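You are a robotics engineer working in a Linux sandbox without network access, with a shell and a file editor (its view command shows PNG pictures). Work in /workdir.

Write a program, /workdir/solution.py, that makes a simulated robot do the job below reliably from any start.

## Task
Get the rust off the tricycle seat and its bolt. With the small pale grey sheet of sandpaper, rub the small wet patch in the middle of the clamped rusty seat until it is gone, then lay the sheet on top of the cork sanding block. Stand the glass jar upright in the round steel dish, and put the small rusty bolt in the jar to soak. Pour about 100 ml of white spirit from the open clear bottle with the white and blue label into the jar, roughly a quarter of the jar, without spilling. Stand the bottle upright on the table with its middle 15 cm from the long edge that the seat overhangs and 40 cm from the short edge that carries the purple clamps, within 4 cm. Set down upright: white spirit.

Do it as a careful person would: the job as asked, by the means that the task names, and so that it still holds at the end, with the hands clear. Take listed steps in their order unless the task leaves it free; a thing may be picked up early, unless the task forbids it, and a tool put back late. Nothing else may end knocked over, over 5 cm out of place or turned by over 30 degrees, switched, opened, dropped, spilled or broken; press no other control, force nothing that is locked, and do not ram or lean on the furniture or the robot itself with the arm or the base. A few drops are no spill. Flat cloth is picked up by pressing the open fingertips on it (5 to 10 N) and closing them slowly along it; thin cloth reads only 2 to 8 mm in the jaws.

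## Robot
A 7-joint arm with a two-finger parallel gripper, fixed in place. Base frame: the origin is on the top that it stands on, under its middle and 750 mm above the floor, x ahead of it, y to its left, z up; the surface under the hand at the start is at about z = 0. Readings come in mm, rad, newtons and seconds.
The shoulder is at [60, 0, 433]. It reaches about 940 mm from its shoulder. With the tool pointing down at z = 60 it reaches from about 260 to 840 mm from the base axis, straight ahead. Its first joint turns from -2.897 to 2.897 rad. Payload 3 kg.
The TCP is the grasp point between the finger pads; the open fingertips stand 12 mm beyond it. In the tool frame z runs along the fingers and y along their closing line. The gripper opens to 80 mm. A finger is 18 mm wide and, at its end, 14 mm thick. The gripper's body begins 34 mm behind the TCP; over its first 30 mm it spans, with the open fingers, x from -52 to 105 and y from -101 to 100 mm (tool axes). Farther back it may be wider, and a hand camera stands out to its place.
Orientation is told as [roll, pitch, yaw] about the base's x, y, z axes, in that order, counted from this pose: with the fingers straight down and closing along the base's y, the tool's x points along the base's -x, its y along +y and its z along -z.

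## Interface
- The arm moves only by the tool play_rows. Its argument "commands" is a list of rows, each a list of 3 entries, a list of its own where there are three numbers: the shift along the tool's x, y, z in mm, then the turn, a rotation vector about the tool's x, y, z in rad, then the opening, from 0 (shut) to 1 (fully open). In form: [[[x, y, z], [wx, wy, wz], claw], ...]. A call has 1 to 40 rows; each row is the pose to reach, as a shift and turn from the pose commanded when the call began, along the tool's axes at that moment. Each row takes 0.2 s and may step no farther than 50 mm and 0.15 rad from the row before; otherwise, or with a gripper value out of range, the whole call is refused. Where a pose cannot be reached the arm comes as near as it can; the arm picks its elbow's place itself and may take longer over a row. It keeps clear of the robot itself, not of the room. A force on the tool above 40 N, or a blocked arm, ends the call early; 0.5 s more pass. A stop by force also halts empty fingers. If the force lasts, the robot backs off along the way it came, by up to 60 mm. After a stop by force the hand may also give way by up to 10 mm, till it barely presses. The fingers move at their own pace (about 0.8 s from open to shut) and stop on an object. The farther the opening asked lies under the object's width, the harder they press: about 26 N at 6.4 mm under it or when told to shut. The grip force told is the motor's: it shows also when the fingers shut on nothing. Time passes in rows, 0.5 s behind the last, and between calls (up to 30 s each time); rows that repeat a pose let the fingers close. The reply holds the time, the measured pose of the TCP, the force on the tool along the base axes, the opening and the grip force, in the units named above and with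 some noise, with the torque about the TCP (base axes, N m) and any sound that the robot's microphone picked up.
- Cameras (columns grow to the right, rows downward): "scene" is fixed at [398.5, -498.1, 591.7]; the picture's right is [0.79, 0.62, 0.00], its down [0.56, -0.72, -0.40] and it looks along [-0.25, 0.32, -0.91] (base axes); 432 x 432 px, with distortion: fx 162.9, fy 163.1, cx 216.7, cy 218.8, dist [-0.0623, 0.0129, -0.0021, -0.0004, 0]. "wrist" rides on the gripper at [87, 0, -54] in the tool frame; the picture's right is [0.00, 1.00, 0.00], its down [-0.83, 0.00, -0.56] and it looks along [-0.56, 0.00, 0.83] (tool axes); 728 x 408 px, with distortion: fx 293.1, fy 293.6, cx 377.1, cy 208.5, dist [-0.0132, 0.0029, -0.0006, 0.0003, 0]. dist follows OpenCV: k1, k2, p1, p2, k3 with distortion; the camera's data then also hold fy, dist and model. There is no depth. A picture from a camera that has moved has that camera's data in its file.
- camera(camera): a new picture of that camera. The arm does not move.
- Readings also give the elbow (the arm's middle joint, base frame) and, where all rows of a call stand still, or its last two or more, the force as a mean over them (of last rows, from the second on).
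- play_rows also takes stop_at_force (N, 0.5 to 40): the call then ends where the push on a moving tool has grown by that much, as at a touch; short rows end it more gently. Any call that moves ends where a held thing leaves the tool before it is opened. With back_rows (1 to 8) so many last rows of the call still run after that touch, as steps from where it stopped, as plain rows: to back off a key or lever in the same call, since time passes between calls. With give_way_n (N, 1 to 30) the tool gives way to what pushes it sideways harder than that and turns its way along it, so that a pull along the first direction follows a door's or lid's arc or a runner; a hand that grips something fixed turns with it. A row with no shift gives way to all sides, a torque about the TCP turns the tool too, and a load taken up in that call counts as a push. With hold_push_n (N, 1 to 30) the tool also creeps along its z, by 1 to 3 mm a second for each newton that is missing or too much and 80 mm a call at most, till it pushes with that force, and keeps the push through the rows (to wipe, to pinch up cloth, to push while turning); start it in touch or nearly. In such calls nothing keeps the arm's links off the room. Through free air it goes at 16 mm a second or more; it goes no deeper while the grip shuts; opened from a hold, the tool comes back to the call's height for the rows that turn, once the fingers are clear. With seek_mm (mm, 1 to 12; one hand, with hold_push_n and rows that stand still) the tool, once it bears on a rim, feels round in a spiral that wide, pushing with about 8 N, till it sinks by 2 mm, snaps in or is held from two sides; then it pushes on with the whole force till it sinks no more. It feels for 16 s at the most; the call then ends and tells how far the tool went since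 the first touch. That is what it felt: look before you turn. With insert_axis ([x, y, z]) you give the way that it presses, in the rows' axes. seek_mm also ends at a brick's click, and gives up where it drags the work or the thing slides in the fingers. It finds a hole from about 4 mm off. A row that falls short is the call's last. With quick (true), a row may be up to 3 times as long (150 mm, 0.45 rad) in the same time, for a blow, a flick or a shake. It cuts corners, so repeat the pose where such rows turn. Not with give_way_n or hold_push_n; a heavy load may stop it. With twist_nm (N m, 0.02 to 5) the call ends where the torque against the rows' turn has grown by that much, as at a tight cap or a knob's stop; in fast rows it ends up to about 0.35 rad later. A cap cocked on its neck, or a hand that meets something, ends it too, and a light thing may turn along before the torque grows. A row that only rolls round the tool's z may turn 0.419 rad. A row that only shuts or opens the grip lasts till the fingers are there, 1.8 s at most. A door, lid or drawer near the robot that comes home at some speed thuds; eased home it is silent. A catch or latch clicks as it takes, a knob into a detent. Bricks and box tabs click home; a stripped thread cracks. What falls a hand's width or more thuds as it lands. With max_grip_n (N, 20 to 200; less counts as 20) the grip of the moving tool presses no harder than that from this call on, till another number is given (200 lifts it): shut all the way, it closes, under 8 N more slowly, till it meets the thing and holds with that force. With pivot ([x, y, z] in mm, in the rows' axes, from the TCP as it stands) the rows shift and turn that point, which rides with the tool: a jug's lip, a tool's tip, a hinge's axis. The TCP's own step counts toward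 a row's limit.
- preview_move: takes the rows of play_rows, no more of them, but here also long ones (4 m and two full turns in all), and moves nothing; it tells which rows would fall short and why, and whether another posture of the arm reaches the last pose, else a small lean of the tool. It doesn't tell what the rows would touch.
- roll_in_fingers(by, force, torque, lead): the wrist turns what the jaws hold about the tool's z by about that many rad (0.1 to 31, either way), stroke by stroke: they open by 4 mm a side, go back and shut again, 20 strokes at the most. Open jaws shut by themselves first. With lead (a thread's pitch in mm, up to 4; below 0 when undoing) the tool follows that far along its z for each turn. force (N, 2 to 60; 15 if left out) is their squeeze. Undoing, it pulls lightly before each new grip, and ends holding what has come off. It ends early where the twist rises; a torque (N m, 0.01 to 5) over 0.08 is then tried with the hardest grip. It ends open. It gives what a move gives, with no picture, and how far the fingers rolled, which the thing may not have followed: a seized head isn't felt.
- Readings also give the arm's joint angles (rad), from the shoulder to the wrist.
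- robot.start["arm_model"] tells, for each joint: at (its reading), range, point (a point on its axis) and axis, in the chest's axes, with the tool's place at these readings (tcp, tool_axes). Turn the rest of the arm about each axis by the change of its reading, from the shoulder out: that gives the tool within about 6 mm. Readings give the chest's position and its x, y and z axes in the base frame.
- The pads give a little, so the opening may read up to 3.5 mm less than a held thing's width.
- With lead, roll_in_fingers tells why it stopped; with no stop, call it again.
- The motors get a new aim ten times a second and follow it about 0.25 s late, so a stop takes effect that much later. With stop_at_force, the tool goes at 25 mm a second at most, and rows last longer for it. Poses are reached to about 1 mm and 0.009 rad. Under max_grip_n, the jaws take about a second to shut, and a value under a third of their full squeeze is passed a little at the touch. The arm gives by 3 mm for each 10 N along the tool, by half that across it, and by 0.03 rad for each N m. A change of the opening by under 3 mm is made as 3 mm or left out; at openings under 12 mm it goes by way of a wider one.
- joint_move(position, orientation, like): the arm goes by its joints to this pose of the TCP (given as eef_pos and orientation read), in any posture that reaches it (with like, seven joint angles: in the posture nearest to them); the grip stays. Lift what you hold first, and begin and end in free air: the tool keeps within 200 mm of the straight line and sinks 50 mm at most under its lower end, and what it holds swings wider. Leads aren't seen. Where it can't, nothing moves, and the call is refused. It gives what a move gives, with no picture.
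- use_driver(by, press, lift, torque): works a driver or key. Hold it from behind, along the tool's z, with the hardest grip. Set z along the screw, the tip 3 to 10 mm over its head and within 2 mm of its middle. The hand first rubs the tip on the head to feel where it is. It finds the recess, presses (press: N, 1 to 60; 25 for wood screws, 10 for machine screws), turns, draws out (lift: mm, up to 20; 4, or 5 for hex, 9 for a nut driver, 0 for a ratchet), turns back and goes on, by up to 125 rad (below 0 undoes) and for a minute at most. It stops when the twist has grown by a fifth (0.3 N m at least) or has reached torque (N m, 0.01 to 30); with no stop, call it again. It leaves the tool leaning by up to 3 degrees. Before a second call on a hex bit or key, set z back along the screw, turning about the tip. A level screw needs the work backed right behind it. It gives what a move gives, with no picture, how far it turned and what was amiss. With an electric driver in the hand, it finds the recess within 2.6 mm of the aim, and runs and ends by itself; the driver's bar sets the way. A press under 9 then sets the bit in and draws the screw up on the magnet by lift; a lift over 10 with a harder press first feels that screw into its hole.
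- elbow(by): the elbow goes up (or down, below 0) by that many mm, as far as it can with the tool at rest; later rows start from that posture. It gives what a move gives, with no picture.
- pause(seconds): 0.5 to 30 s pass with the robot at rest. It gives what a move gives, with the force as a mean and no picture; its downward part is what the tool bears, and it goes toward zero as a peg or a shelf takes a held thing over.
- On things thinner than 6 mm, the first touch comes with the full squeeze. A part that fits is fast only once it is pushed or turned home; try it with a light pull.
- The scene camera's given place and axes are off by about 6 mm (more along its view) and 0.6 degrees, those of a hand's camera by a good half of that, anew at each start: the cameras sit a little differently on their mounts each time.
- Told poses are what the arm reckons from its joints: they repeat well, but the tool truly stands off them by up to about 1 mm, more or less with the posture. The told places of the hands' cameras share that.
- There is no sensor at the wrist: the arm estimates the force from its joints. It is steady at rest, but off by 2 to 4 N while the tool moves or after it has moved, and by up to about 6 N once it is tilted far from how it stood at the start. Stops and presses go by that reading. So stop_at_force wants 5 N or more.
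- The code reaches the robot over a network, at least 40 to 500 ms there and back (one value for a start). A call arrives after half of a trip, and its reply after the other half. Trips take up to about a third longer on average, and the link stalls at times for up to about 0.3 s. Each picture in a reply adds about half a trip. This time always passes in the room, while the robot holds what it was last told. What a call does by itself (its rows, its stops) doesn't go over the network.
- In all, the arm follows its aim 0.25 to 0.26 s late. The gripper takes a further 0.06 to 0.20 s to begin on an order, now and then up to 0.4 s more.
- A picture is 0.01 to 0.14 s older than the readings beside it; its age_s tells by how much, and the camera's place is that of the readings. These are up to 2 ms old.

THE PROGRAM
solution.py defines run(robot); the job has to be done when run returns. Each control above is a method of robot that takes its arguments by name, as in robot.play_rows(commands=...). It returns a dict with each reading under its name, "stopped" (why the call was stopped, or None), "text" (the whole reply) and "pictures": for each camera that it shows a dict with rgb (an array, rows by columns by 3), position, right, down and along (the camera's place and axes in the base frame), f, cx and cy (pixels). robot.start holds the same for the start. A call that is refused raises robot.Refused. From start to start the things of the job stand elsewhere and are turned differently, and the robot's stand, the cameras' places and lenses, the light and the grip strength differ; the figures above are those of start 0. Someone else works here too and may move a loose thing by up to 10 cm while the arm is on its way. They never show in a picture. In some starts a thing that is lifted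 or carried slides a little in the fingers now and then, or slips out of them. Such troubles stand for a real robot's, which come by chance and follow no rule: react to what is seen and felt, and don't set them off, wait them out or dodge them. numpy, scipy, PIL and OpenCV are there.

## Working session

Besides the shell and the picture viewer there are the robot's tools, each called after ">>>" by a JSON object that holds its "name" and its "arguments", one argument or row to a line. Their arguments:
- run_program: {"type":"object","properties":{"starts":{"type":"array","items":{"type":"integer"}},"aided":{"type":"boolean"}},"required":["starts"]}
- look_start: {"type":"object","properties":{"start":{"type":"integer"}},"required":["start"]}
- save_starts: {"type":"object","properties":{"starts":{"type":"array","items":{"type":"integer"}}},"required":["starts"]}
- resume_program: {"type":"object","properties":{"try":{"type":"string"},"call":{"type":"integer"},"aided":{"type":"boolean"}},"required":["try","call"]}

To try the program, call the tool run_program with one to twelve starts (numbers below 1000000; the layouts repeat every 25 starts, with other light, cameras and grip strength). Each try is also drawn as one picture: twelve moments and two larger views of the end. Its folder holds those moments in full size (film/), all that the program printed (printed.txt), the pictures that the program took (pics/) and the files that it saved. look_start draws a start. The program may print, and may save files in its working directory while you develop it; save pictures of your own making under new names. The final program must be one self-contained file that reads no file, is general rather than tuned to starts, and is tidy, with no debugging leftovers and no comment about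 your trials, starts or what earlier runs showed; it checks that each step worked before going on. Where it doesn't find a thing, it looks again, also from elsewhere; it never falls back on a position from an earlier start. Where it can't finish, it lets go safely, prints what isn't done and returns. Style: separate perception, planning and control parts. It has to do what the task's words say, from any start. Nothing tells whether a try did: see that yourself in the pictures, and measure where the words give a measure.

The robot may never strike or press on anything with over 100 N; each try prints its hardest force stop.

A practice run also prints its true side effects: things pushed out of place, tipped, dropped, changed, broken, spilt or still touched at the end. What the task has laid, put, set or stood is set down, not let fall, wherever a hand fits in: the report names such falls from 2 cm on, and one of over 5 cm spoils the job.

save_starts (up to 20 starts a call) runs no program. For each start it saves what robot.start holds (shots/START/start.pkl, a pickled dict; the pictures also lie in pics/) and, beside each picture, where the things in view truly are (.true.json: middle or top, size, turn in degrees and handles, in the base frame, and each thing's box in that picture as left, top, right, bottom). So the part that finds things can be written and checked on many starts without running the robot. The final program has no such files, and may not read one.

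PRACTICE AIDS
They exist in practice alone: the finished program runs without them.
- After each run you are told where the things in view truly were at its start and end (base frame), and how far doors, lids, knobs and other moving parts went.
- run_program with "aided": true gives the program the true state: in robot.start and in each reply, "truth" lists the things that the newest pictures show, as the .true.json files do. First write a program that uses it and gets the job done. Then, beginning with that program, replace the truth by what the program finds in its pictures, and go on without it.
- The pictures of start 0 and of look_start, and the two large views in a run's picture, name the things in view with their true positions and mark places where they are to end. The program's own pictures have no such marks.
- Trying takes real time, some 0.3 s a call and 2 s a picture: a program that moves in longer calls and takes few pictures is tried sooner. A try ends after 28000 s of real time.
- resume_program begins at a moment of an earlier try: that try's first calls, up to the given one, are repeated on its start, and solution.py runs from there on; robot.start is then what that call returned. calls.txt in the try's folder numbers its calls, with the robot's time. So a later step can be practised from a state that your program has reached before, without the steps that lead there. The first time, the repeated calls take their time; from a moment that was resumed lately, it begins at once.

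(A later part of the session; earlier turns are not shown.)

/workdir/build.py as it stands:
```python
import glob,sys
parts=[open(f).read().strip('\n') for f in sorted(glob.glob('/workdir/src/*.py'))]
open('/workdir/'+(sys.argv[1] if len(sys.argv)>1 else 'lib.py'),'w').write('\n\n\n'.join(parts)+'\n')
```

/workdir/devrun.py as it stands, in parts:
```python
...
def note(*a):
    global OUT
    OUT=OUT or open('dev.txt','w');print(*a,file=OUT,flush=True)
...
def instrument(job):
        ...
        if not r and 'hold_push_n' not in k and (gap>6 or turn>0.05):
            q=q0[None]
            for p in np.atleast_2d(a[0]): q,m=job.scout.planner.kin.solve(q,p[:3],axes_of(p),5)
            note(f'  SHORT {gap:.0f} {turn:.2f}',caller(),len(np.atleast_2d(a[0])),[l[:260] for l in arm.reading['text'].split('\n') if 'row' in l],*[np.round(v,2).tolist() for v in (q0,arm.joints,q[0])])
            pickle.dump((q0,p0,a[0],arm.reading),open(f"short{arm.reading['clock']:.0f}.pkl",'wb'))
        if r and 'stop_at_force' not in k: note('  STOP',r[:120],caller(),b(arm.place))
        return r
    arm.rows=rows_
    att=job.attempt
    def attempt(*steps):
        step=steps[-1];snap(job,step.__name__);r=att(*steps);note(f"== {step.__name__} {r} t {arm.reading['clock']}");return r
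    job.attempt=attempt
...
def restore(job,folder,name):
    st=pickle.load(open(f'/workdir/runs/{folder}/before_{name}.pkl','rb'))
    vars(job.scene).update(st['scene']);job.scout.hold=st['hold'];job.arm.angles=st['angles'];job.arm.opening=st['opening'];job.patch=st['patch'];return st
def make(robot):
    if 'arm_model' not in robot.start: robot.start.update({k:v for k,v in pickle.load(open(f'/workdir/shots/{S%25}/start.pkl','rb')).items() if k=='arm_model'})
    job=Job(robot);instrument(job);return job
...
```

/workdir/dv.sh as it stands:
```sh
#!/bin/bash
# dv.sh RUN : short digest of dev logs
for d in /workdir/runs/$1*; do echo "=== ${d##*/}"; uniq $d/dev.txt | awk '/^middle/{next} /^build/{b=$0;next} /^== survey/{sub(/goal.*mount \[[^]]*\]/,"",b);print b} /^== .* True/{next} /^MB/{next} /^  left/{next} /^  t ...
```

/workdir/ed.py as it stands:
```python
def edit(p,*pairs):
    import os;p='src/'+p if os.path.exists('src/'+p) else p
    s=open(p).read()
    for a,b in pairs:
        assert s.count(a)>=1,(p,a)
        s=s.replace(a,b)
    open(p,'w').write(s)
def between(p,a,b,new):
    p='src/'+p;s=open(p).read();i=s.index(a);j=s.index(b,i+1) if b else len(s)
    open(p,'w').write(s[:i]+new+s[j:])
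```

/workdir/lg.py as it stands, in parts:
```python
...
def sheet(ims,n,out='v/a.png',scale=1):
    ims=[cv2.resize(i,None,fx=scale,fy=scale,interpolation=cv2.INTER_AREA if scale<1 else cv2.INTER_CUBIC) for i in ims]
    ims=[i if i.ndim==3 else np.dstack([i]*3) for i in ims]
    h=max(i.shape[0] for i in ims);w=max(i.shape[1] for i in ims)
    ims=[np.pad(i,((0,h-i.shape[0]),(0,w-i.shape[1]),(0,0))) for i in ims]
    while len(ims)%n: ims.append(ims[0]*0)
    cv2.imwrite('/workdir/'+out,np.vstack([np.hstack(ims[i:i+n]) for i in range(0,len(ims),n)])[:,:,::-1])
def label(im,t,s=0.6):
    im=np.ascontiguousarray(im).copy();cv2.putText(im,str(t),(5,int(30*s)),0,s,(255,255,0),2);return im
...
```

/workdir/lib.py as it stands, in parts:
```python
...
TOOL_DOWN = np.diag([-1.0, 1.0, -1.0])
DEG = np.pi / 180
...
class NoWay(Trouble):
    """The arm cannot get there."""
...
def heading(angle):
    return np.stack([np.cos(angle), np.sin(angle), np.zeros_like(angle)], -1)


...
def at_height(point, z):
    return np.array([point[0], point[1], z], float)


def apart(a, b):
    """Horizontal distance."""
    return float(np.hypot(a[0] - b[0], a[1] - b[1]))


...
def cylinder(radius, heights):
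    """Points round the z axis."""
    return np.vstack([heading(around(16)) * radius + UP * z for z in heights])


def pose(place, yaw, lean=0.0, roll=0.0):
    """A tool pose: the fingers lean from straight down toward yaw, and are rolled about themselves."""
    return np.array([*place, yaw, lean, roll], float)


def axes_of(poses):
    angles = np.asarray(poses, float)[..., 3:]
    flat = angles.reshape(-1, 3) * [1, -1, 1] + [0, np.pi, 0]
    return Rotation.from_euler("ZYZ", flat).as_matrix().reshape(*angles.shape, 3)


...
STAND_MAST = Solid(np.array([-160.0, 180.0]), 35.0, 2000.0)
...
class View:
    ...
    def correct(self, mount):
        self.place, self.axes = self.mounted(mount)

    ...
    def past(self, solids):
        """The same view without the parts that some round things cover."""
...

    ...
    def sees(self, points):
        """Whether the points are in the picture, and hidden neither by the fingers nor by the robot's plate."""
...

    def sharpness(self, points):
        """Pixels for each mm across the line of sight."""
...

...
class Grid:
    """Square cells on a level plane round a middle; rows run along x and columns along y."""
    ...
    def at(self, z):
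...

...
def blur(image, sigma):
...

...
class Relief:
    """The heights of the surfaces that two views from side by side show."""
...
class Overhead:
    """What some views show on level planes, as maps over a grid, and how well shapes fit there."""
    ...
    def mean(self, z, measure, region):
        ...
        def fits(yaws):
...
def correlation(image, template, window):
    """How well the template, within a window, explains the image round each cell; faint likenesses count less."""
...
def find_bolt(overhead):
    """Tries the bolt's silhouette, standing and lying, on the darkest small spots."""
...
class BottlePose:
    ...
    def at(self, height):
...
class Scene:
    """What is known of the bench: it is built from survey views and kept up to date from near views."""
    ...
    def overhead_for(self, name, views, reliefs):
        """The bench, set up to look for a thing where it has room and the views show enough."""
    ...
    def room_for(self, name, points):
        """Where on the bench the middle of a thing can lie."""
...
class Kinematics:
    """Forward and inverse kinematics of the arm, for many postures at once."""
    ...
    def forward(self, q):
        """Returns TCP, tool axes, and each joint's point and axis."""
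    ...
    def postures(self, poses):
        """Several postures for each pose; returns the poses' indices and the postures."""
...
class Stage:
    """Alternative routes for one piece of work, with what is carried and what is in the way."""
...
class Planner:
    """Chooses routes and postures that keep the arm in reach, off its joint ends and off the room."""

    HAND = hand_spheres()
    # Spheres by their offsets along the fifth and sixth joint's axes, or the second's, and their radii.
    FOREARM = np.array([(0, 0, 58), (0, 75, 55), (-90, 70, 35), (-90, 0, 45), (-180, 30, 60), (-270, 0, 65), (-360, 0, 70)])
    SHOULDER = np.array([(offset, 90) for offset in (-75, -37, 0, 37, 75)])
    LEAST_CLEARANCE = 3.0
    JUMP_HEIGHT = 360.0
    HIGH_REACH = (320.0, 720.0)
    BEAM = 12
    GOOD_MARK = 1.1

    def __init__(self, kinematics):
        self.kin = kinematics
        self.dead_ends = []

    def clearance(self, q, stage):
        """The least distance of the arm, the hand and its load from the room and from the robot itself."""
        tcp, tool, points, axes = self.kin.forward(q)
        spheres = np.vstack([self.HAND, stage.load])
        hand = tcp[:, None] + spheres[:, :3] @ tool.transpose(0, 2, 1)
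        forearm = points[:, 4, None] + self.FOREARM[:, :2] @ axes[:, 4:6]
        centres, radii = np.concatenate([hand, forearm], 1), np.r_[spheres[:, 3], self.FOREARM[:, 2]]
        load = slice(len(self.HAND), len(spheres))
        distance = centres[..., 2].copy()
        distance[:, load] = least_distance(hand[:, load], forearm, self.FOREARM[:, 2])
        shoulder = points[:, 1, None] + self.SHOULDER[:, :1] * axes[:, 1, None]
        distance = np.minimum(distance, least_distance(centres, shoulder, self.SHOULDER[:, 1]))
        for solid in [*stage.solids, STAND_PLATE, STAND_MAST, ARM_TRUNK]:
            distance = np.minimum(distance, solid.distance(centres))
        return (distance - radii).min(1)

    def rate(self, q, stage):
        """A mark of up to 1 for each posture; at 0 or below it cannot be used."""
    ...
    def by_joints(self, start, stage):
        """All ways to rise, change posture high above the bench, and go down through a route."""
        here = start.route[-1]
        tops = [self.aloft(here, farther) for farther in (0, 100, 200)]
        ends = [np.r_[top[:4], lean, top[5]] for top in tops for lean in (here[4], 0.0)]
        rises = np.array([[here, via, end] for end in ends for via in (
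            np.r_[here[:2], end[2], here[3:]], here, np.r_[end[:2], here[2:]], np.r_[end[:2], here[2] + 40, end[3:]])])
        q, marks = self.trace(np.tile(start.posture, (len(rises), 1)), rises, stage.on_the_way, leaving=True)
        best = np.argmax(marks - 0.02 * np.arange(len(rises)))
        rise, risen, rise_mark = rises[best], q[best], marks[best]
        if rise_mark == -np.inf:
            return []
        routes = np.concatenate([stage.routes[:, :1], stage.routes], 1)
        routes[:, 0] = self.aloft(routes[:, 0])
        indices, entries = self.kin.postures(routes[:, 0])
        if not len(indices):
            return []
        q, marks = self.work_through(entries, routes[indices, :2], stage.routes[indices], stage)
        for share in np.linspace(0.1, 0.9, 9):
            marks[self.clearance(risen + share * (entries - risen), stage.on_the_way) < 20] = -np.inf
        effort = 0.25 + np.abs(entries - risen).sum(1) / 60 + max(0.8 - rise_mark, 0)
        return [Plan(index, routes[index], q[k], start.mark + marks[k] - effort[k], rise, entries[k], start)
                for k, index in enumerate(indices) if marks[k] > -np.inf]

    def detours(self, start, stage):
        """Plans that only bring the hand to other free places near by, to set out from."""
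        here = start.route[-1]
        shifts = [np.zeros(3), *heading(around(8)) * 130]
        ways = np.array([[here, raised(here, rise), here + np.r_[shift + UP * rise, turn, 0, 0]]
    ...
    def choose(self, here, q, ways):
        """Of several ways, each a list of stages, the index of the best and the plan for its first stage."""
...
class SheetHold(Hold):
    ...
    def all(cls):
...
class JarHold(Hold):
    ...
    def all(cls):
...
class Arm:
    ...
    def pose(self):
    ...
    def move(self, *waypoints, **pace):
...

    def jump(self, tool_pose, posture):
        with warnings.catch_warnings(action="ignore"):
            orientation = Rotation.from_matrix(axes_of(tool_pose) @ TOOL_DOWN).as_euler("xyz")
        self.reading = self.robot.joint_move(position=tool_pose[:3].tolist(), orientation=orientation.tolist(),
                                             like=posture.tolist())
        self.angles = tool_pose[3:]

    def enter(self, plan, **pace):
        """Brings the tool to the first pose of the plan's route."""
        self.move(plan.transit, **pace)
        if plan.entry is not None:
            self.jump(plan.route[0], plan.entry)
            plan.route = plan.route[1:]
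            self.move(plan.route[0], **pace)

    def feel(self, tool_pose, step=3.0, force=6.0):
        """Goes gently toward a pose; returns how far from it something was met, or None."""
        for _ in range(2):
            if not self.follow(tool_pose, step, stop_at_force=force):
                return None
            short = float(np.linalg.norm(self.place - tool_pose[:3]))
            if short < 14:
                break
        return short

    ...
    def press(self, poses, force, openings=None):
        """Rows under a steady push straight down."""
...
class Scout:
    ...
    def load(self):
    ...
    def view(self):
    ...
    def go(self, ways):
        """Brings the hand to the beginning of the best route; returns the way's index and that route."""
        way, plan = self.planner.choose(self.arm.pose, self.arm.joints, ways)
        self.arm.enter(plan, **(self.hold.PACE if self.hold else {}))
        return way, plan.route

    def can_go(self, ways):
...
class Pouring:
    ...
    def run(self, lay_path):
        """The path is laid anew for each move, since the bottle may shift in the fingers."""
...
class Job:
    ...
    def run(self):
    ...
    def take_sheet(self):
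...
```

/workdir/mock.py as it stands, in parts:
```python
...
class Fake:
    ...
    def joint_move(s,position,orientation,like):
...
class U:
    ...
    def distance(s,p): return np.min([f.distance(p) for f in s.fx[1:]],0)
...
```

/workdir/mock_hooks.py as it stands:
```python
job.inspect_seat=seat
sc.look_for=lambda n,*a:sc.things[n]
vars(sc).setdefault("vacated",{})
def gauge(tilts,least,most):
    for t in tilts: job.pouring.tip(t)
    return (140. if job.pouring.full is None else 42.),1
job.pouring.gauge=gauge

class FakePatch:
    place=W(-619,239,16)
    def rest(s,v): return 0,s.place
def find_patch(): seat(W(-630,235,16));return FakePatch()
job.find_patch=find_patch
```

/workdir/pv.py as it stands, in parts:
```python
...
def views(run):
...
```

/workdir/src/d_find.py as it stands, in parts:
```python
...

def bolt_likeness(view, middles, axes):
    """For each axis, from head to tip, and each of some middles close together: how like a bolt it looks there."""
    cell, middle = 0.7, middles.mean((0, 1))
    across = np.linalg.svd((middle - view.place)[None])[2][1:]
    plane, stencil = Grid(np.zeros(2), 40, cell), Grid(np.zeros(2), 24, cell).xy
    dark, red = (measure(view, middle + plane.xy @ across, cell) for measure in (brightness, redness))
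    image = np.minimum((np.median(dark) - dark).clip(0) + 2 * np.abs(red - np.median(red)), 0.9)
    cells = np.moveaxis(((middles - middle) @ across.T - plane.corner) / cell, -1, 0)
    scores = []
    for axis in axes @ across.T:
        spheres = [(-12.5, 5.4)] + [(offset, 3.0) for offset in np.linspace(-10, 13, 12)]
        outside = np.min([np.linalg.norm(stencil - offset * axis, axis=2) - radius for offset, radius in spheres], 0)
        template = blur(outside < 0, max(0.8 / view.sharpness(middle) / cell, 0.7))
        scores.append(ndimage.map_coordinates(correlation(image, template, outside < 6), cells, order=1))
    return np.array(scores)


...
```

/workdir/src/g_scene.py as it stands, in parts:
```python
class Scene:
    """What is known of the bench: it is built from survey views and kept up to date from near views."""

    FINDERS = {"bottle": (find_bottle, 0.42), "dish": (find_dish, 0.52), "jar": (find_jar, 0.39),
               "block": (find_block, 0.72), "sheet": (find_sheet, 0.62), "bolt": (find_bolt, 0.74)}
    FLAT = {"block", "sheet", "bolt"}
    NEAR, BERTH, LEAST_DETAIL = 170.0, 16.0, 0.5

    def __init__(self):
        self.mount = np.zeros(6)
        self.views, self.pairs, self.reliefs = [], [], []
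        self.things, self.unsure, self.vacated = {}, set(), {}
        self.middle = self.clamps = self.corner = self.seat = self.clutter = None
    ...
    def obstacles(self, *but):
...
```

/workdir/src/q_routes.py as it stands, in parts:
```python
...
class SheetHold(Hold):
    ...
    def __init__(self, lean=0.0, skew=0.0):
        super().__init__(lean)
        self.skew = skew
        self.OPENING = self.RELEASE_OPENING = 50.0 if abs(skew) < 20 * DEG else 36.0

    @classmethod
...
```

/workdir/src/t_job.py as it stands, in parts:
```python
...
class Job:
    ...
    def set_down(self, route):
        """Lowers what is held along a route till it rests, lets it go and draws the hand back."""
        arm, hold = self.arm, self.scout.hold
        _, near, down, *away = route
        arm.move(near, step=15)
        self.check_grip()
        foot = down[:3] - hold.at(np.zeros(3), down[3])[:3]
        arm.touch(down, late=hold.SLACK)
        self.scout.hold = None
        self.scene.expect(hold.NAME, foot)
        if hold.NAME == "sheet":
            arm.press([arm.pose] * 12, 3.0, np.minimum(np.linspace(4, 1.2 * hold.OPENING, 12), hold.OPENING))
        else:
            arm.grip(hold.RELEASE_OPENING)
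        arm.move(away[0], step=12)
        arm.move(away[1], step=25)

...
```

View /workdir/v/a.png

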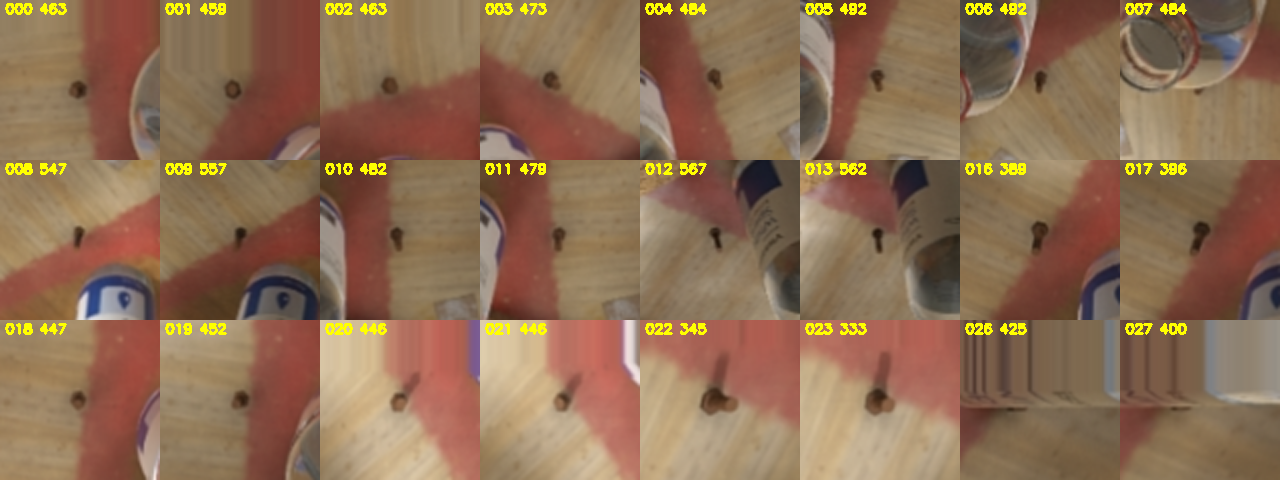

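```bash
cd /workdir
cat tb.py; cat bolts.py | head -30
```

```text
from bolts import *
from dev2 import world
import time
import lib
def scene_of(run):
    sc=Scene()
    for n in ('before_rub_patch','before_survey'):
        try: st=pickle.load(open(f'{run}/{n}.pkl','rb'));break
        except OSError: st=None
    if st is None or st['scene']['corner'] is None: st=pickle.load(open('runs/032_start18/before_rub_patch.pkl','rb'))
    vars(sc).update(st['scene']);return sc
if __name__=='__main__':
  for f,t,p in pickle.load(open('v/bolts.pkl','rb')):
    if t['centre'][2]>20: continue
    v=load(f);sc=scene_of(f.split('/log')[0]);c=at_height(t['centre'],0);t0=time.time()
    fits=[];ff=lib.fit_bolt
    def g(*a): r=ff(*a);fits.append(r);return r
    lib.fit_bolt=g
    o=Overhead([v],Grid(c+[20,10,0],170,1.25));o.allowed=sc.room_for('bolt',o.grid.at(0));b,s=find_bolt(o);lib.fit_bolt=ff
    false=max([x[1] for x in fits if x[0] and apart(x[0].place,c)>20]+[0]);other=max([x[1] for x in fits if x[0] and apart(x[0].place,c)<20 and x[0].top!=b.top]+[0])
    print(f[5:-4].replace('/log',''),f"err {apart(b.place,c):.1f} score {s:.2f} top {b.top} false {false:.2f} otherpose {other:.2f} {time.time()-t0:.1f}s")
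"""collect all logged views that show the bolt -> v/bolts.pkl"""
import pickle,glob
from lib import *
def collect():
    out=[]
    for run in sorted(glob.glob('runs/0[3-9]*'))+sorted(glob.glob('runs/[1-9]*')):
        for f in sorted(glob.glob(run+'/log/*.pkl')):
            c=pickle.load(open(f,'rb'));t=[t for t in c['truth'] or [] if t['name']=='rusty bolt']
            if t and np.linalg.norm(np.array(t[0]['centre'])-c['position'])<330 and 'survey_along' not in c['tag']:
                v=View(c,c['tcp'],c['axes'],c['width']);v.correct(c['mount']);p=v.project(np.array([t[0]['centre']],float))[0]
                if 25<p[0]<700 and 25<p[1]<380: out.append((f,t[0],p))
    return out
def load(f):
    c=pickle.load(open(f,'rb'));v=View(c,c['tcp'],c['axes'],c['width']);v.correct(c['mount']);v.tag=c['tag'];return v
if __name__=='__main__':
    from lg import sheet,label
    ims=[];B=collect();pickle.dump(B,open('v/bolts.pkl','wb'))
    for f,t,p in B:
        v=load(f);im=cv2.getRectSubPix(v.rgb,(80,80),tuple(p));im=cv2.resize(im,(200,200),interpolation=cv2.INTER_CUBIC).clip(0,255).astype(np.uint8)
        ims.append(label(im,f[5:8]+'_'+f.split('start')[1].replace('/log','')[:-4],0.45))
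    print(len(B),B[0][1],B[-1][1]);sheet(ims[:35],7,scale=1)
```

```bash
cd /workdir && export OMP_NUM_THREADS=1 OPENBLAS_NUM_THREADS=1 && cat > tb2.py <<'E'
"""tb2.py: bolt likeness variants: true score vs best false, survey (multi view) and near (single view)"""
from bolts import *
import lib,sys
from multiprocessing import Pool
def ground(image,size):
    lo=image.min();return cv2.medianBlur(((image-lo)*80).clip(0,255).astype(np.uint8),size)/80+lo+1/160
def variant(kind):
    def like(view, middles, axes):
        cell, middle = 0.7, middles.mean((0, 1))
        across = np.linalg.svd((middle - view.place)[None])[2][1:]
        plane, stencil = Grid(np.zeros(2), 40, cell), Grid(np.zeros(2), 24, cell).xy
        dark, red = (measure(view, middle + plane.xy @ across, cell) for measure in (brightness, redness))
        if kind==0: image = np.minimum((np.median(dark) - dark).clip(0) + 2 * np.abs(red - np.median(red)), 0.9)
        if kind==1: image = np.minimum((ground(dark,41) - dark).clip(0) + 2 * np.abs(red - ground(red*2,41)/2), 0.9)
        if kind==2: image = np.minimum((ground(dark,41) - dark).clip(0) + 1 * np.abs(red - ground(red*2,41)/2), 0.9)
        if kind==3:
            K=cv2.getStructuringElement(cv2.MORPH_ELLIPSE,(25,25));image=np.minimum(cv2.morphologyEx(blur(dark,1),cv2.MORPH_BLACKHAT,K)+2*np.maximum(cv2.morphologyEx(red,cv2.MORPH_BLACKHAT,K),cv2.morphologyEx(red,cv2.MORPH_TOPHAT,K)),1.0)
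        cells = np.moveaxis(((middles - middle) @ across.T - plane.corner) / cell, -1, 0)
        scores = []
        for axis in axes @ across.T:
            spheres = [(-12.5, 5.4)] + [(offset, 3.0) for offset in np.linspace(-10, 13, 12)]
            outside = np.min([np.linalg.norm(stencil - offset * axis, axis=2) - radius for offset, radius in spheres], 0)
            template = blur(outside < 0, max(0.8 / view.sharpness(middle) / cell, 0.7))
            scores.append(ndimage.map_coordinates(correlation(image, template, outside < 6), cells, order=1))
        return np.array(scores)
    return like
FF=lib.fit_bolt;L0=lib.bolt_likeness
def judge(o,c,kinds):
    out=[]
    for k in kinds:
        lib.bolt_likeness=variant(k) if k>=0 else L0;fits=[]
        def g(*a): r=FF(*a);fits.append(r);return r
        lib.fit_bolt=g;find_bolt(o)
        out.append('%.2f/%.2f'%tuple(max([x[1] for x in fits if x[0] and t(apart(x[0].place,c))]+[0]) for t in (lambda d:d<6,lambda d:d>20)))
    return ' '.join(out)
def one(run):
    sc=Scene();vars(sc).update(pickle.load(open(run+'/before_rub_patch.pkl','rb'))['scene']);views=[];near=[];c=None
    for f in sorted(glob.glob(run+'/log/*.pkl')):
        p=pickle.load(open(f,'rb'));t=[t for t in p['truth'] or [] if t['name']=='rusty bolt'];v=load(f);v.correct(sc.mount)
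        if t and c is None: c=at_height(t[0]['centre'],0)
        if p['tag'].startswith('survey'): views.append(v)
        elif t and apart(t[0]['centre'],c)<2 and np.linalg.norm(v.place-c)<260 and v.sees(c+cylinder(15,[0])).all(): near.append(v)
    pairs=[(a,b) for a,b in zip(views,views[1:]) if np.linalg.norm(a.place-b.place)<70];del sc.things['bolt']
    s=run[5:]+' '+judge(sc.overhead_for('bolt',views,[Relief(*p) for p in pairs]),c,KINDS)
    for v in near[-1:]:
        o=Overhead([v.past([sc.things['bottle']])],Grid(c+[20,10,0],170,1.25));o.allowed=sc.room_for('bolt',o.grid.at(0));s+=' | '+judge(o,c,KINDS)
    return s
KINDS=[int(k) for k in sys.argv[1].split(',')]
if __name__=='__main__':
    with Pool(2,maxtasksperchild=1) as p:
        for o in p.imap(one,[r for a in sys.argv[2:] for r in sorted(glob.glob(f'runs/{a}'))]): print(o,flush=True)
E
time python tb2.py 0,1,2,3 '044*' '043_start1[02][123]' 042_start100 042_start115
```

```text
044_start126 0.67/0.67 0.87/0.70 0.87/0.70 0.87/0.72 | 0.67/0.46 0.85/0.68 0.86/0.64 0.85/0.65
044_start128 0.94/0.63 0.94/0.72 0.93/0.72 0.95/0.71 | 0.75/0.52 0.91/0.61 0.92/0.56 0.94/0.59
044_start129 0.92/0.64 0.94/0.65 0.92/0.66 0.93/0.66 | 0.94/0.33 0.94/0.37 0.93/0.31 0.92/0.44
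044_start130 0.94/0.65 0.94/0.68 0.93/0.69 0.94/0.70 | 0.84/0.44 0.91/0.53 0.90/0.53 0.92/0.53
044_start137 0.93/0.69 0.94/0.74 0.94/0.74 0.95/0.74
043_start102 0.94/0.68 0.95/0.73 0.94/0.78 0.95/0.72 | 0.94/0.54 0.95/0.60 0.94/0.59 0.95/0.63
043_start121 0.00/0.68 0.00/0.72 0.00/0.72 0.00/0.73 | 0.85/0.52 0.86/0.50 0.82/0.51 0.86/0.55
043_start123 0.94/0.69 0.95/0.74 0.94/0.74 0.95/0.75 | 0.92/0.66 0.94/0.65 0.94/0.65 0.94/0.69
042_start100 0.89/0.63 0.93/0.67 0.92/0.67 0.94/0.71 | 0.87/0.54 0.87/0.62 0.83/0.62 0.88/0.66
042_start115 0.93/0.64 0.94/0.65 0.93/0.64 0.95/0.66 | 0.93/0.47 0.93/0.64 0.93/0.58 0.93/0.57
real	3m30.015s
user	6m41.421s
sys	0m6.526s
```

```bash
cd /workdir && export OMP_NUM_THREADS=1 OPENBLAS_NUM_THREADS=1 && python - <<'E'
from ed import *
edit('d_find.py',('''    image = np.minimum((np.median(dark) - dark).clip(0) + 2 * np.abs(red - np.median(red)), 0.9)
''','''    image = np.minimum((backdrop(dark) - dark).clip(0) + np.abs(2 * red - backdrop(2 * red)), 0.9)
'''),
('def bolt_likeness(','''def backdrop(image):
    """The image without its small spots; the edges of large stains stay."""
    levels = np.rint((image - image.min()) * 80).clip(0, 255).astype(np.uint8)
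    return cv2.medianBlur(levels, 41) / 80 + image.min()


def bolt_likeness('''))
edit('g_scene.py',('(find_bolt, 0.74)','(find_bolt, 0.79)'))
edit('devrun.py',("    att=job.attempt\n","""    jump=arm.jump
    def jump_(p,q):
        q0=arm.joints;kin=job.scout.planner.kin;P=kin.forward(q0+np.linspace(0,1,41)[:,None]*(q-q0))[0];d=P[-1]-P[0]
        t=((P-P[0])@d/(d@d+1e-9)).clip(0,1);info=f"off {np.linalg.norm(P-P[0]-t[:,None]*d,axis=1).max():.0f} sink {min(P[0,2],P[-1,2])-P[:,2].min():.0f} len {np.linalg.norm(d):.0f}"
        try: jump(p,q);note('  jump ok',info,f"dq {np.abs(arm.joints-q).max():.2f}")
        except Exception: note('  jump REFUSED',info,np.round(q0,2).tolist(),np.round(q,2).tolist());raise
    arm.jump=jump_
    att=job.attempt
"""))
E
python build.py; tail -2 runs/044_start137/calls.txt; cat > solution.py <<'E'
import sys;sys.path.insert(0,"/workdir")
from devrun import *
def run(robot):
    job=make(robot);restore(job,"044_start137","let_go");arm=job.arm;kin=job.scout.planner.kin
    try: job.take_sheet()
    except Exception as e: print(e)
    rng=np.random.default_rng(1)
    for k in range(40):
        a=rng.uniform(-1,1);p=pose(np.r_[heading(a)[:2]*rng.uniform(330,650)+[60,0],rng.uniform(400,460)],a+rng.uniform(-3,3),rng.uniform(0,0.8))
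        i,q=kin.postures(p[None]);st=Stage(p[None,None],job.scene.obstacles())
        q=[x for x in q if job.scout.planner.rate(x[None],st)[0]>0.3 and job.scout.planner.clearance(arm.joints+np.linspace(0.1,0.9,9)[:,None]*(x-arm.joints),st).min()>20]
        if not q: continue
        try: arm.jump(p,q[rng.integers(len(q))])
        except Exception as e: pass
E
```

```text
74 183.1 s play_rows
75 184.1 s play_rows
```

>>> {"name": "resume_program", "arguments": {
  "try": "044_start137",
  "call": 80,
  "aided": true
}}

```text
refused: call: 1 to 75 in that try
```

```bash
cd /workdir && cat runs/045*/dev.txt | cut -c1-150
```

```text
cat: 'runs/045*/dev.txt': No such file or directory
```

>>> {"name": "resume_program", "arguments": {
  "try": "044_start137",
  "call": 75,
  "aided": true
}}

```text
start 137: the program ran to its end; ended at 353 s after 41 calls; force stops 0; side effects: none; picture: runs/045_start137/film.png
truly, at the start (base frame, mm): sandpaper middle [380.0, 70.0, 1.0], its own corners [[352.0, 107.0, 0.0], [371.0, 25.0, 0.0], [408.0, 33.0, 0.0], [389.0, 115.0, 0.0]], 100% lying open; sanding block middle [470.0, 56.0, 15.0], turned 13.0 degrees; glass jar middle [107.0, 275.0, 50.0], turned -153.0 degrees; steel parts dish middle [168.0, -203.0, 21.0], turned -82.0 degrees; white spirit bottle middle [498.0, -163.0, 122.0], turned -175.0 degrees; tricycle seat middle [594.0, 250.0, 8.0], turned -90.0 degrees; side bar clamp middle [467.0, 345.0, -112.0], turned -77.0 degrees; side clamp release lever middle [458.0, 383.0, -40.0], turned to -0.0 degrees (shut 0.0, open 12.0); corner bar clamp middle [630.0, 351.0, -112.0], turned -88.0 degrees; side clamp jaw middle [459.0, 377.0, -72.0], slid to 45.6 (shut 0.0, open 195.0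); corner clamp release lever middle [629.0, 389.0, -40.0], turned to -0.0 degrees (shut 0.0, open 12.0)
truly, at the end (base frame, mm): sandpaper middle [380.0, 70.0, 1.0], its own corners [[352.0, 107.0, 0.0], [371.0, 25.0, 0.0], [408.0, 33.0, 0.0], [389.0, 115.0, 0.0]], 100% lying open; sanding block middle [470.0, 56.0, 15.0], turned 13.0 degrees; glass jar middle [107.0, 275.0, 50.0], turned -153.0 degrees; steel parts dish middle [168.0, -203.0, 21.0], turned -82.0 degrees; white spirit bottle middle [498.0, -163.0, 122.0], turned -175.0 degrees; lamp head middle [515.0, -291.0, 218.0], turned to 0.0 degrees (shut -30.0, open 30.0)
truly, parts that move: side clamp release lever turns from 0 (shut) to 12 (open) degrees: -0 at the start, -0 to -0 on the way, -0 at the end; side clamp jaw slides from 0 (shut) to 195 (open) mm: 45.6 at the start, 45.6 to 45.6 on the way, 45.6 at the end; corner clamp release lever turns from 0 (shut) to 12 (open) degrees: -0 at the start, -0 to -0 on the way, -0 at the end; lamp head turns from -30 (shut) to 30 (open) degrees: 0 at the start, 0 to 0 on the way, 0 at the end; cordless drill wire brush turns from 0 (shut) to 360 (open) degrees: 0 at the start, 0 to 0 on the way, 0 at the end; corner clamp jaw slides from 0 (shut) to 195 (open) mm: 45.6 at the start, 45.6 to 45.6 on the way, 45.6 at the end; side clamp trigger turns from 0 (shut) to 17 (open) degrees: -0 at the start, -0 to -0 on the way, -0 at the end; corner clamp trigger turns from 0 (shut) to 17 (open) degrees: -0 at the start, -0 to -0 on the way, -0 at the end
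it found no way there; nothing moved
```

```bash
cd /workdir && cat runs/045*/dev.txt | cut -c1-150
```

```text
  jump REFUSED off 122 sink 0 len 275 [0.48, 0.19, -0.26, 2.09, 0.83, 0.91, -1.87] [-0.73, -0.98, 0.95, 2.79, 0.81, 1.21, -0.67]
  pick raised Refused('it found no way there; nothing moved') in take_sheet
  jump ok off 51 sink 46 len 218 dq 0.03
  jump ok off 43 sink 0 len 378 dq 0.00
  jump ok off 309 sink 283 len 258 dq 0.01
  jump ok off 42 sink 0 len 122 dq 0.06
  jump ok off 27 sink 0 len 265 dq 0.07
  jump ok off 40 sink 0 len 411 dq 0.05
  jump ok off 155 sink 130 len 681 dq 0.03
  jump ok off 30 sink 0 len 321 dq 0.07
  jump ok off 15 sink 9 len 308 dq 0.11
  jump ok off 155 sink 118 len 611 dq 0.01
  jump ok off 116 sink 39 len 554 dq 0.01
  jump ok off 19 sink 11 len 62 dq 0.04
  jump ok off 4 sink 2 len 67 dq 0.03
  jump ok off 195 sink 0 len 294 dq 0.01
  jump ok off 16 sink 0 len 238 dq 0.01
  jump ok off 307 sink 303 len 245 dq 0.00
  jump ok off 107 sink 0 len 485 dq 0.08
  jump ok off 46 sink 0 len 141 dq 0.01
  jump ok off 62 sink 21 len 383 dq 0.04
  jump ok off 60 sink 49 len 287 dq 0.05
  jump ok off 96 sink 82 len 413 dq 0.01
  jump ok off 58 sink 0 len 227 dq 0.16
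  jump ok off 123 sink 107 len 175 dq 0.06
  jump ok off 107 sink 87 len 163 dq 0.06
  jump ok off 22 sink 0 len 337 dq 0.05
  jump ok off 170 sink 0 len 360 dq 0.01
  jump ok off 55 sink 0 len 185 dq 0.05
  jump ok off 111 sink 110 len 22 dq 0.02
  jump ok off 31 sink 18 len 264 dq 0.08
  jump ok off 57 sink 16 len 500 dq 0.02
  jump ok off 68 sink 58 len 274 dq 0.11
  jump ok off 118 sink 106 len 152 dq 0.05
  jump ok off 83 sink 0 len 299 dq 0.07
  jump ok off 143 sink 7 len 686 dq 0.02
  jump ok off 45 sink 42 len 353 dq 0.02
  jump ok off 96 sink 0 len 147 dq 0.06
  jump ok off 126 sink 121 len 266 dq 0.00
  jump ok off 15 sink 9 len 168 dq 0.02
```

```bash
cd /workdir && export OMP_NUM_THREADS=1 OPENBLAS_NUM_THREADS=1
cat > /tmp/t.py <<'E'
import sys;sys.path.insert(0,'/workdir')
from mock import *
np.set_printoptions(precision=0,suppress=True,linewidth=200)
kin=Kinematics(pickle.load(open('shots/12/start.pkl','rb')));P=Planner(kin);print(kin.low.round(2).tolist(),kin.high.round(2).tolist())
q=np.array([[-0.73, -0.98, 0.95, 2.79, 0.81, 1.21, -0.67]]);tcp,tool,pts,ax=kin.forward(q);print(tcp,tool.round(2).tolist());print(pts[0]);print((ax[0]*100))
print(P.clearance(q,Stage(None,[])),STAND_MAST.distance(pts[0]))
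E
python /tmp/t.py; python - <<'E'
from PIL import Image
import glob
f=sorted(glob.glob('/workdir/runs/044_start137/film/*'));print(len(f),Image.open(f[-1]).size);Image.open(f[-1]).convert('RGB').resize((800,int(800*Image.open(f[-1]).size[1]/Image.open(f[-1]).size[0]))).save('/workdir/v/a.png')
E
```

```text
[-2.86, -1.73, -2.86, 0.1, -2.86, -0.58, -3.65] [2.86, 1.73, 2.86, 3.04, 2.86, 3.12, 2.08]
[[379.  69. 358.]] [[[-0.97, -0.24, -0.0], [-0.24, 0.97, 0.0], [0.0, 0.0, -1.0]]]
[[  60.   -0.  433.]
 [  60.   -0.  433.]
 [-136.  175.  609.]
 [ -71.  207.  649.]
 [ 299.  105.  565.]
 [ 299.  105.  565.]
 [ 379.   69.  458.]]
[[   0.    0.  100.]
 [  67.   74.    0.]
 [ -62.   55.   56.]
 [   5.   74.  -68.]
 [  85.  -39.  -36.]
 [  41.   91.    0.]
 [  -0.    0. -100.]]
[61.] [249. 249. -10.  58. 430. 430. 515.]
12 (640, 400)
```

View /workdir/v/a.png

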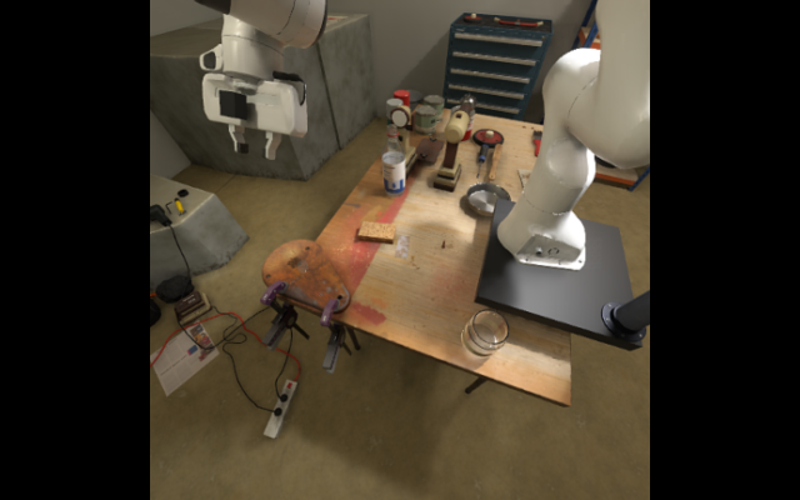

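```bash
cd /workdir && export OMP_NUM_THREADS=1 OPENBLAS_NUM_THREADS=1 && python - <<'E'
from ed import *
edit('p_plan.py',
('''        return (distance - radii).min(1)
''','''        upper_arm = np.stack([(points[:, 1] + points[:, 2]) / 2, points[:, 2], points[:, 3]], 1)
        return np.minimum((distance - radii).min(1), STAND_MAST.distance(upper_arm).min(1) - self.UPPER_ARM_RADIUS)
'''),
('    LEAST_CLEARANCE = 3.0\n','    UPPER_ARM_RADIUS, LEAST_CLEARANCE = 80.0, 3.0\n'),
('        self.dead_ends = []\n','        self.dead_ends, self.refused = [], []\n'),
('''        for share in np.linspace(0.1, 0.9, 9):
            marks[self.clearance(risen + share * (entries - risen), stage.on_the_way) < 20] = -np.inf
        effort = 0.25 + np.abs(entries - risen).sum(1) / 60 + max(0.8 - rise_mark, 0)
''','''        effort = 0.25 + np.abs(entries - risen).sum(1) / 60 + max(0.8 - rise_mark, 0)
        for share in np.linspace(0.1, 0.9, 9):
            between = risen + share * (entries - risen)
            marks[self.clearance(between, stage.on_the_way) < 20] = -np.inf
            effort += 0.2 * (self.kin.forward(between)[0][:, 2] < self.JUMP_HEIGHT - 45)
        for refused in self.refused:
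            marks[np.abs(entries - refused)[:, :4].max(1) < 0.35] = -np.inf
'''))
between('r_arm.py','    def jump(','    def feel','''    def jump(self, tool_pose, posture):
        with warnings.catch_warnings(action="ignore"):
            orientation = Rotation.from_matrix(axes_of(tool_pose) @ TOOL_DOWN).as_euler("xyz")
        self.reading = self.robot.joint_move(position=tool_pose[:3].tolist(), orientation=orientation.tolist(),
                                             like=posture.tolist())
        self.angles = tool_pose[3:]

    def enter(self, plan, **pace):
        """Brings the tool to the first pose of the plan's route; tells whether the robot agreed to that."""
        self.move(plan.transit, **pace)
        if plan.entry is not None:
            try:
                self.jump(plan.route[0], plan.entry)
            except self.robot.Refused:
                return False
            plan.route = plan.route[1:]
            self.move(plan.route[0], **pace)
        return True

''')
edit('s_scout.py',('''        way, plan = self.planner.choose(self.arm.pose, self.arm.joints, ways)
        self.arm.enter(plan, **(self.hold.PACE if self.hold else {}))
        return way, plan.route
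''','''        for _ in range(4):
            way, plan = self.planner.choose(self.arm.pose, self.arm.joints, ways)
            if self.arm.enter(plan, **(self.hold.PACE if self.hold else {})):
                return way, plan.route
            self.planner.refused.append(plan.entry)
        raise NoWay("the robot refuses the postures that lead there")
'''))
E
python build.py; printf 'import sys;sys.path.insert(0,"/workdir")\nfrom devrun import run\n' > solution.py
sed -i "s#/^== .\* True/{next}#/^== .* True/{next} /jump ok/{next} /check_jar way/{next}#" dv.sh
python - <<'E'
import pickle,glob
from lib import *
from lg import sheet,label
ims=[]
for r in ('044_start128','044_start129','044_start130'):
    for f in sorted(glob.glob(f'runs/{r}/log/*.pkl')):
        c=pickle.load(open(f,'rb'))
        if 'check_jar' in c['tag'] or c['tag'].startswith('lay_sheet/see'): ims.append(label(c['rgb'],r[-3:]+' '+c['tag'][:20]))
sheet(ims[::2]+ims[1::2],3,scale=0.65)
E
grep -h -B1 "gauge" runs/044*/dev.txt | grep look
```

```text
#40 look jar [-251.2 -193.4   14. ] [0.18, 0.67] err 1.5
#39 look jar [-175.2 -210.4   14. ] [0.23, 0.66] err 1.8
#39 look jar [-274.2 -117.3   14. ] [0.22, 0.64] err 1.1
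```

View /workdir/v/a.png

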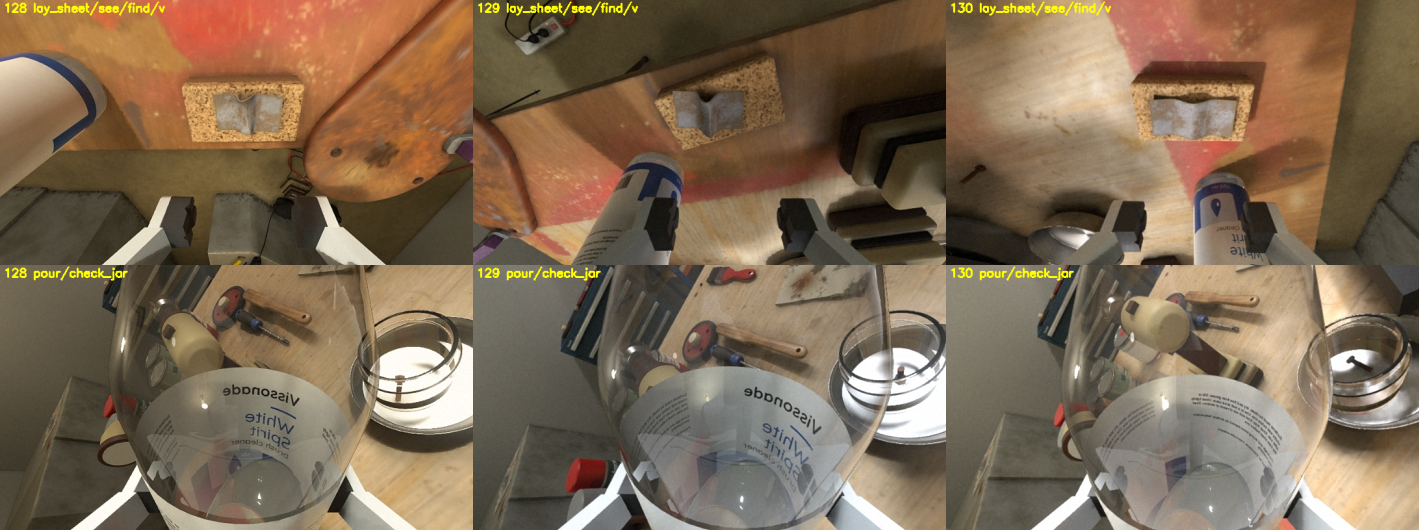

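```bash
cd /workdir && export OMP_NUM_THREADS=1 OPENBLAS_NUM_THREADS=1 && python - <<'E'
from ed import *
edit('q_routes.py',('''        self.OPENING = self.RELEASE_OPENING = 50.0 if abs(skew) < 20 * DEG else 36.0
''','''        self.OPENING = 50.0 if abs(skew) < 20 * DEG else 36.0
        self.RELEASE_OPENING = self.OPENING + 6
'''))
edit('t_job.py',('''            arm.press([arm.pose] * 12, 3.0, np.minimum(np.linspace(4, 1.2 * hold.OPENING, 12), hold.OPENING))
''','''            openings = np.r_[0, 0, 0, np.linspace(4, hold.RELEASE_OPENING, 14), [hold.RELEASE_OPENING] * 2]
            arm.press([arm.pose] * len(openings), 6.0, openings)
'''))
E
python build.py; python mock.py 8 | cut -c1-200
```

```text
8 68s sim213 ease0.24 rub_p:.10!.. lay_s:. stand:1.6.. soak_:.8! pour:j..!lip131 stand:.
```

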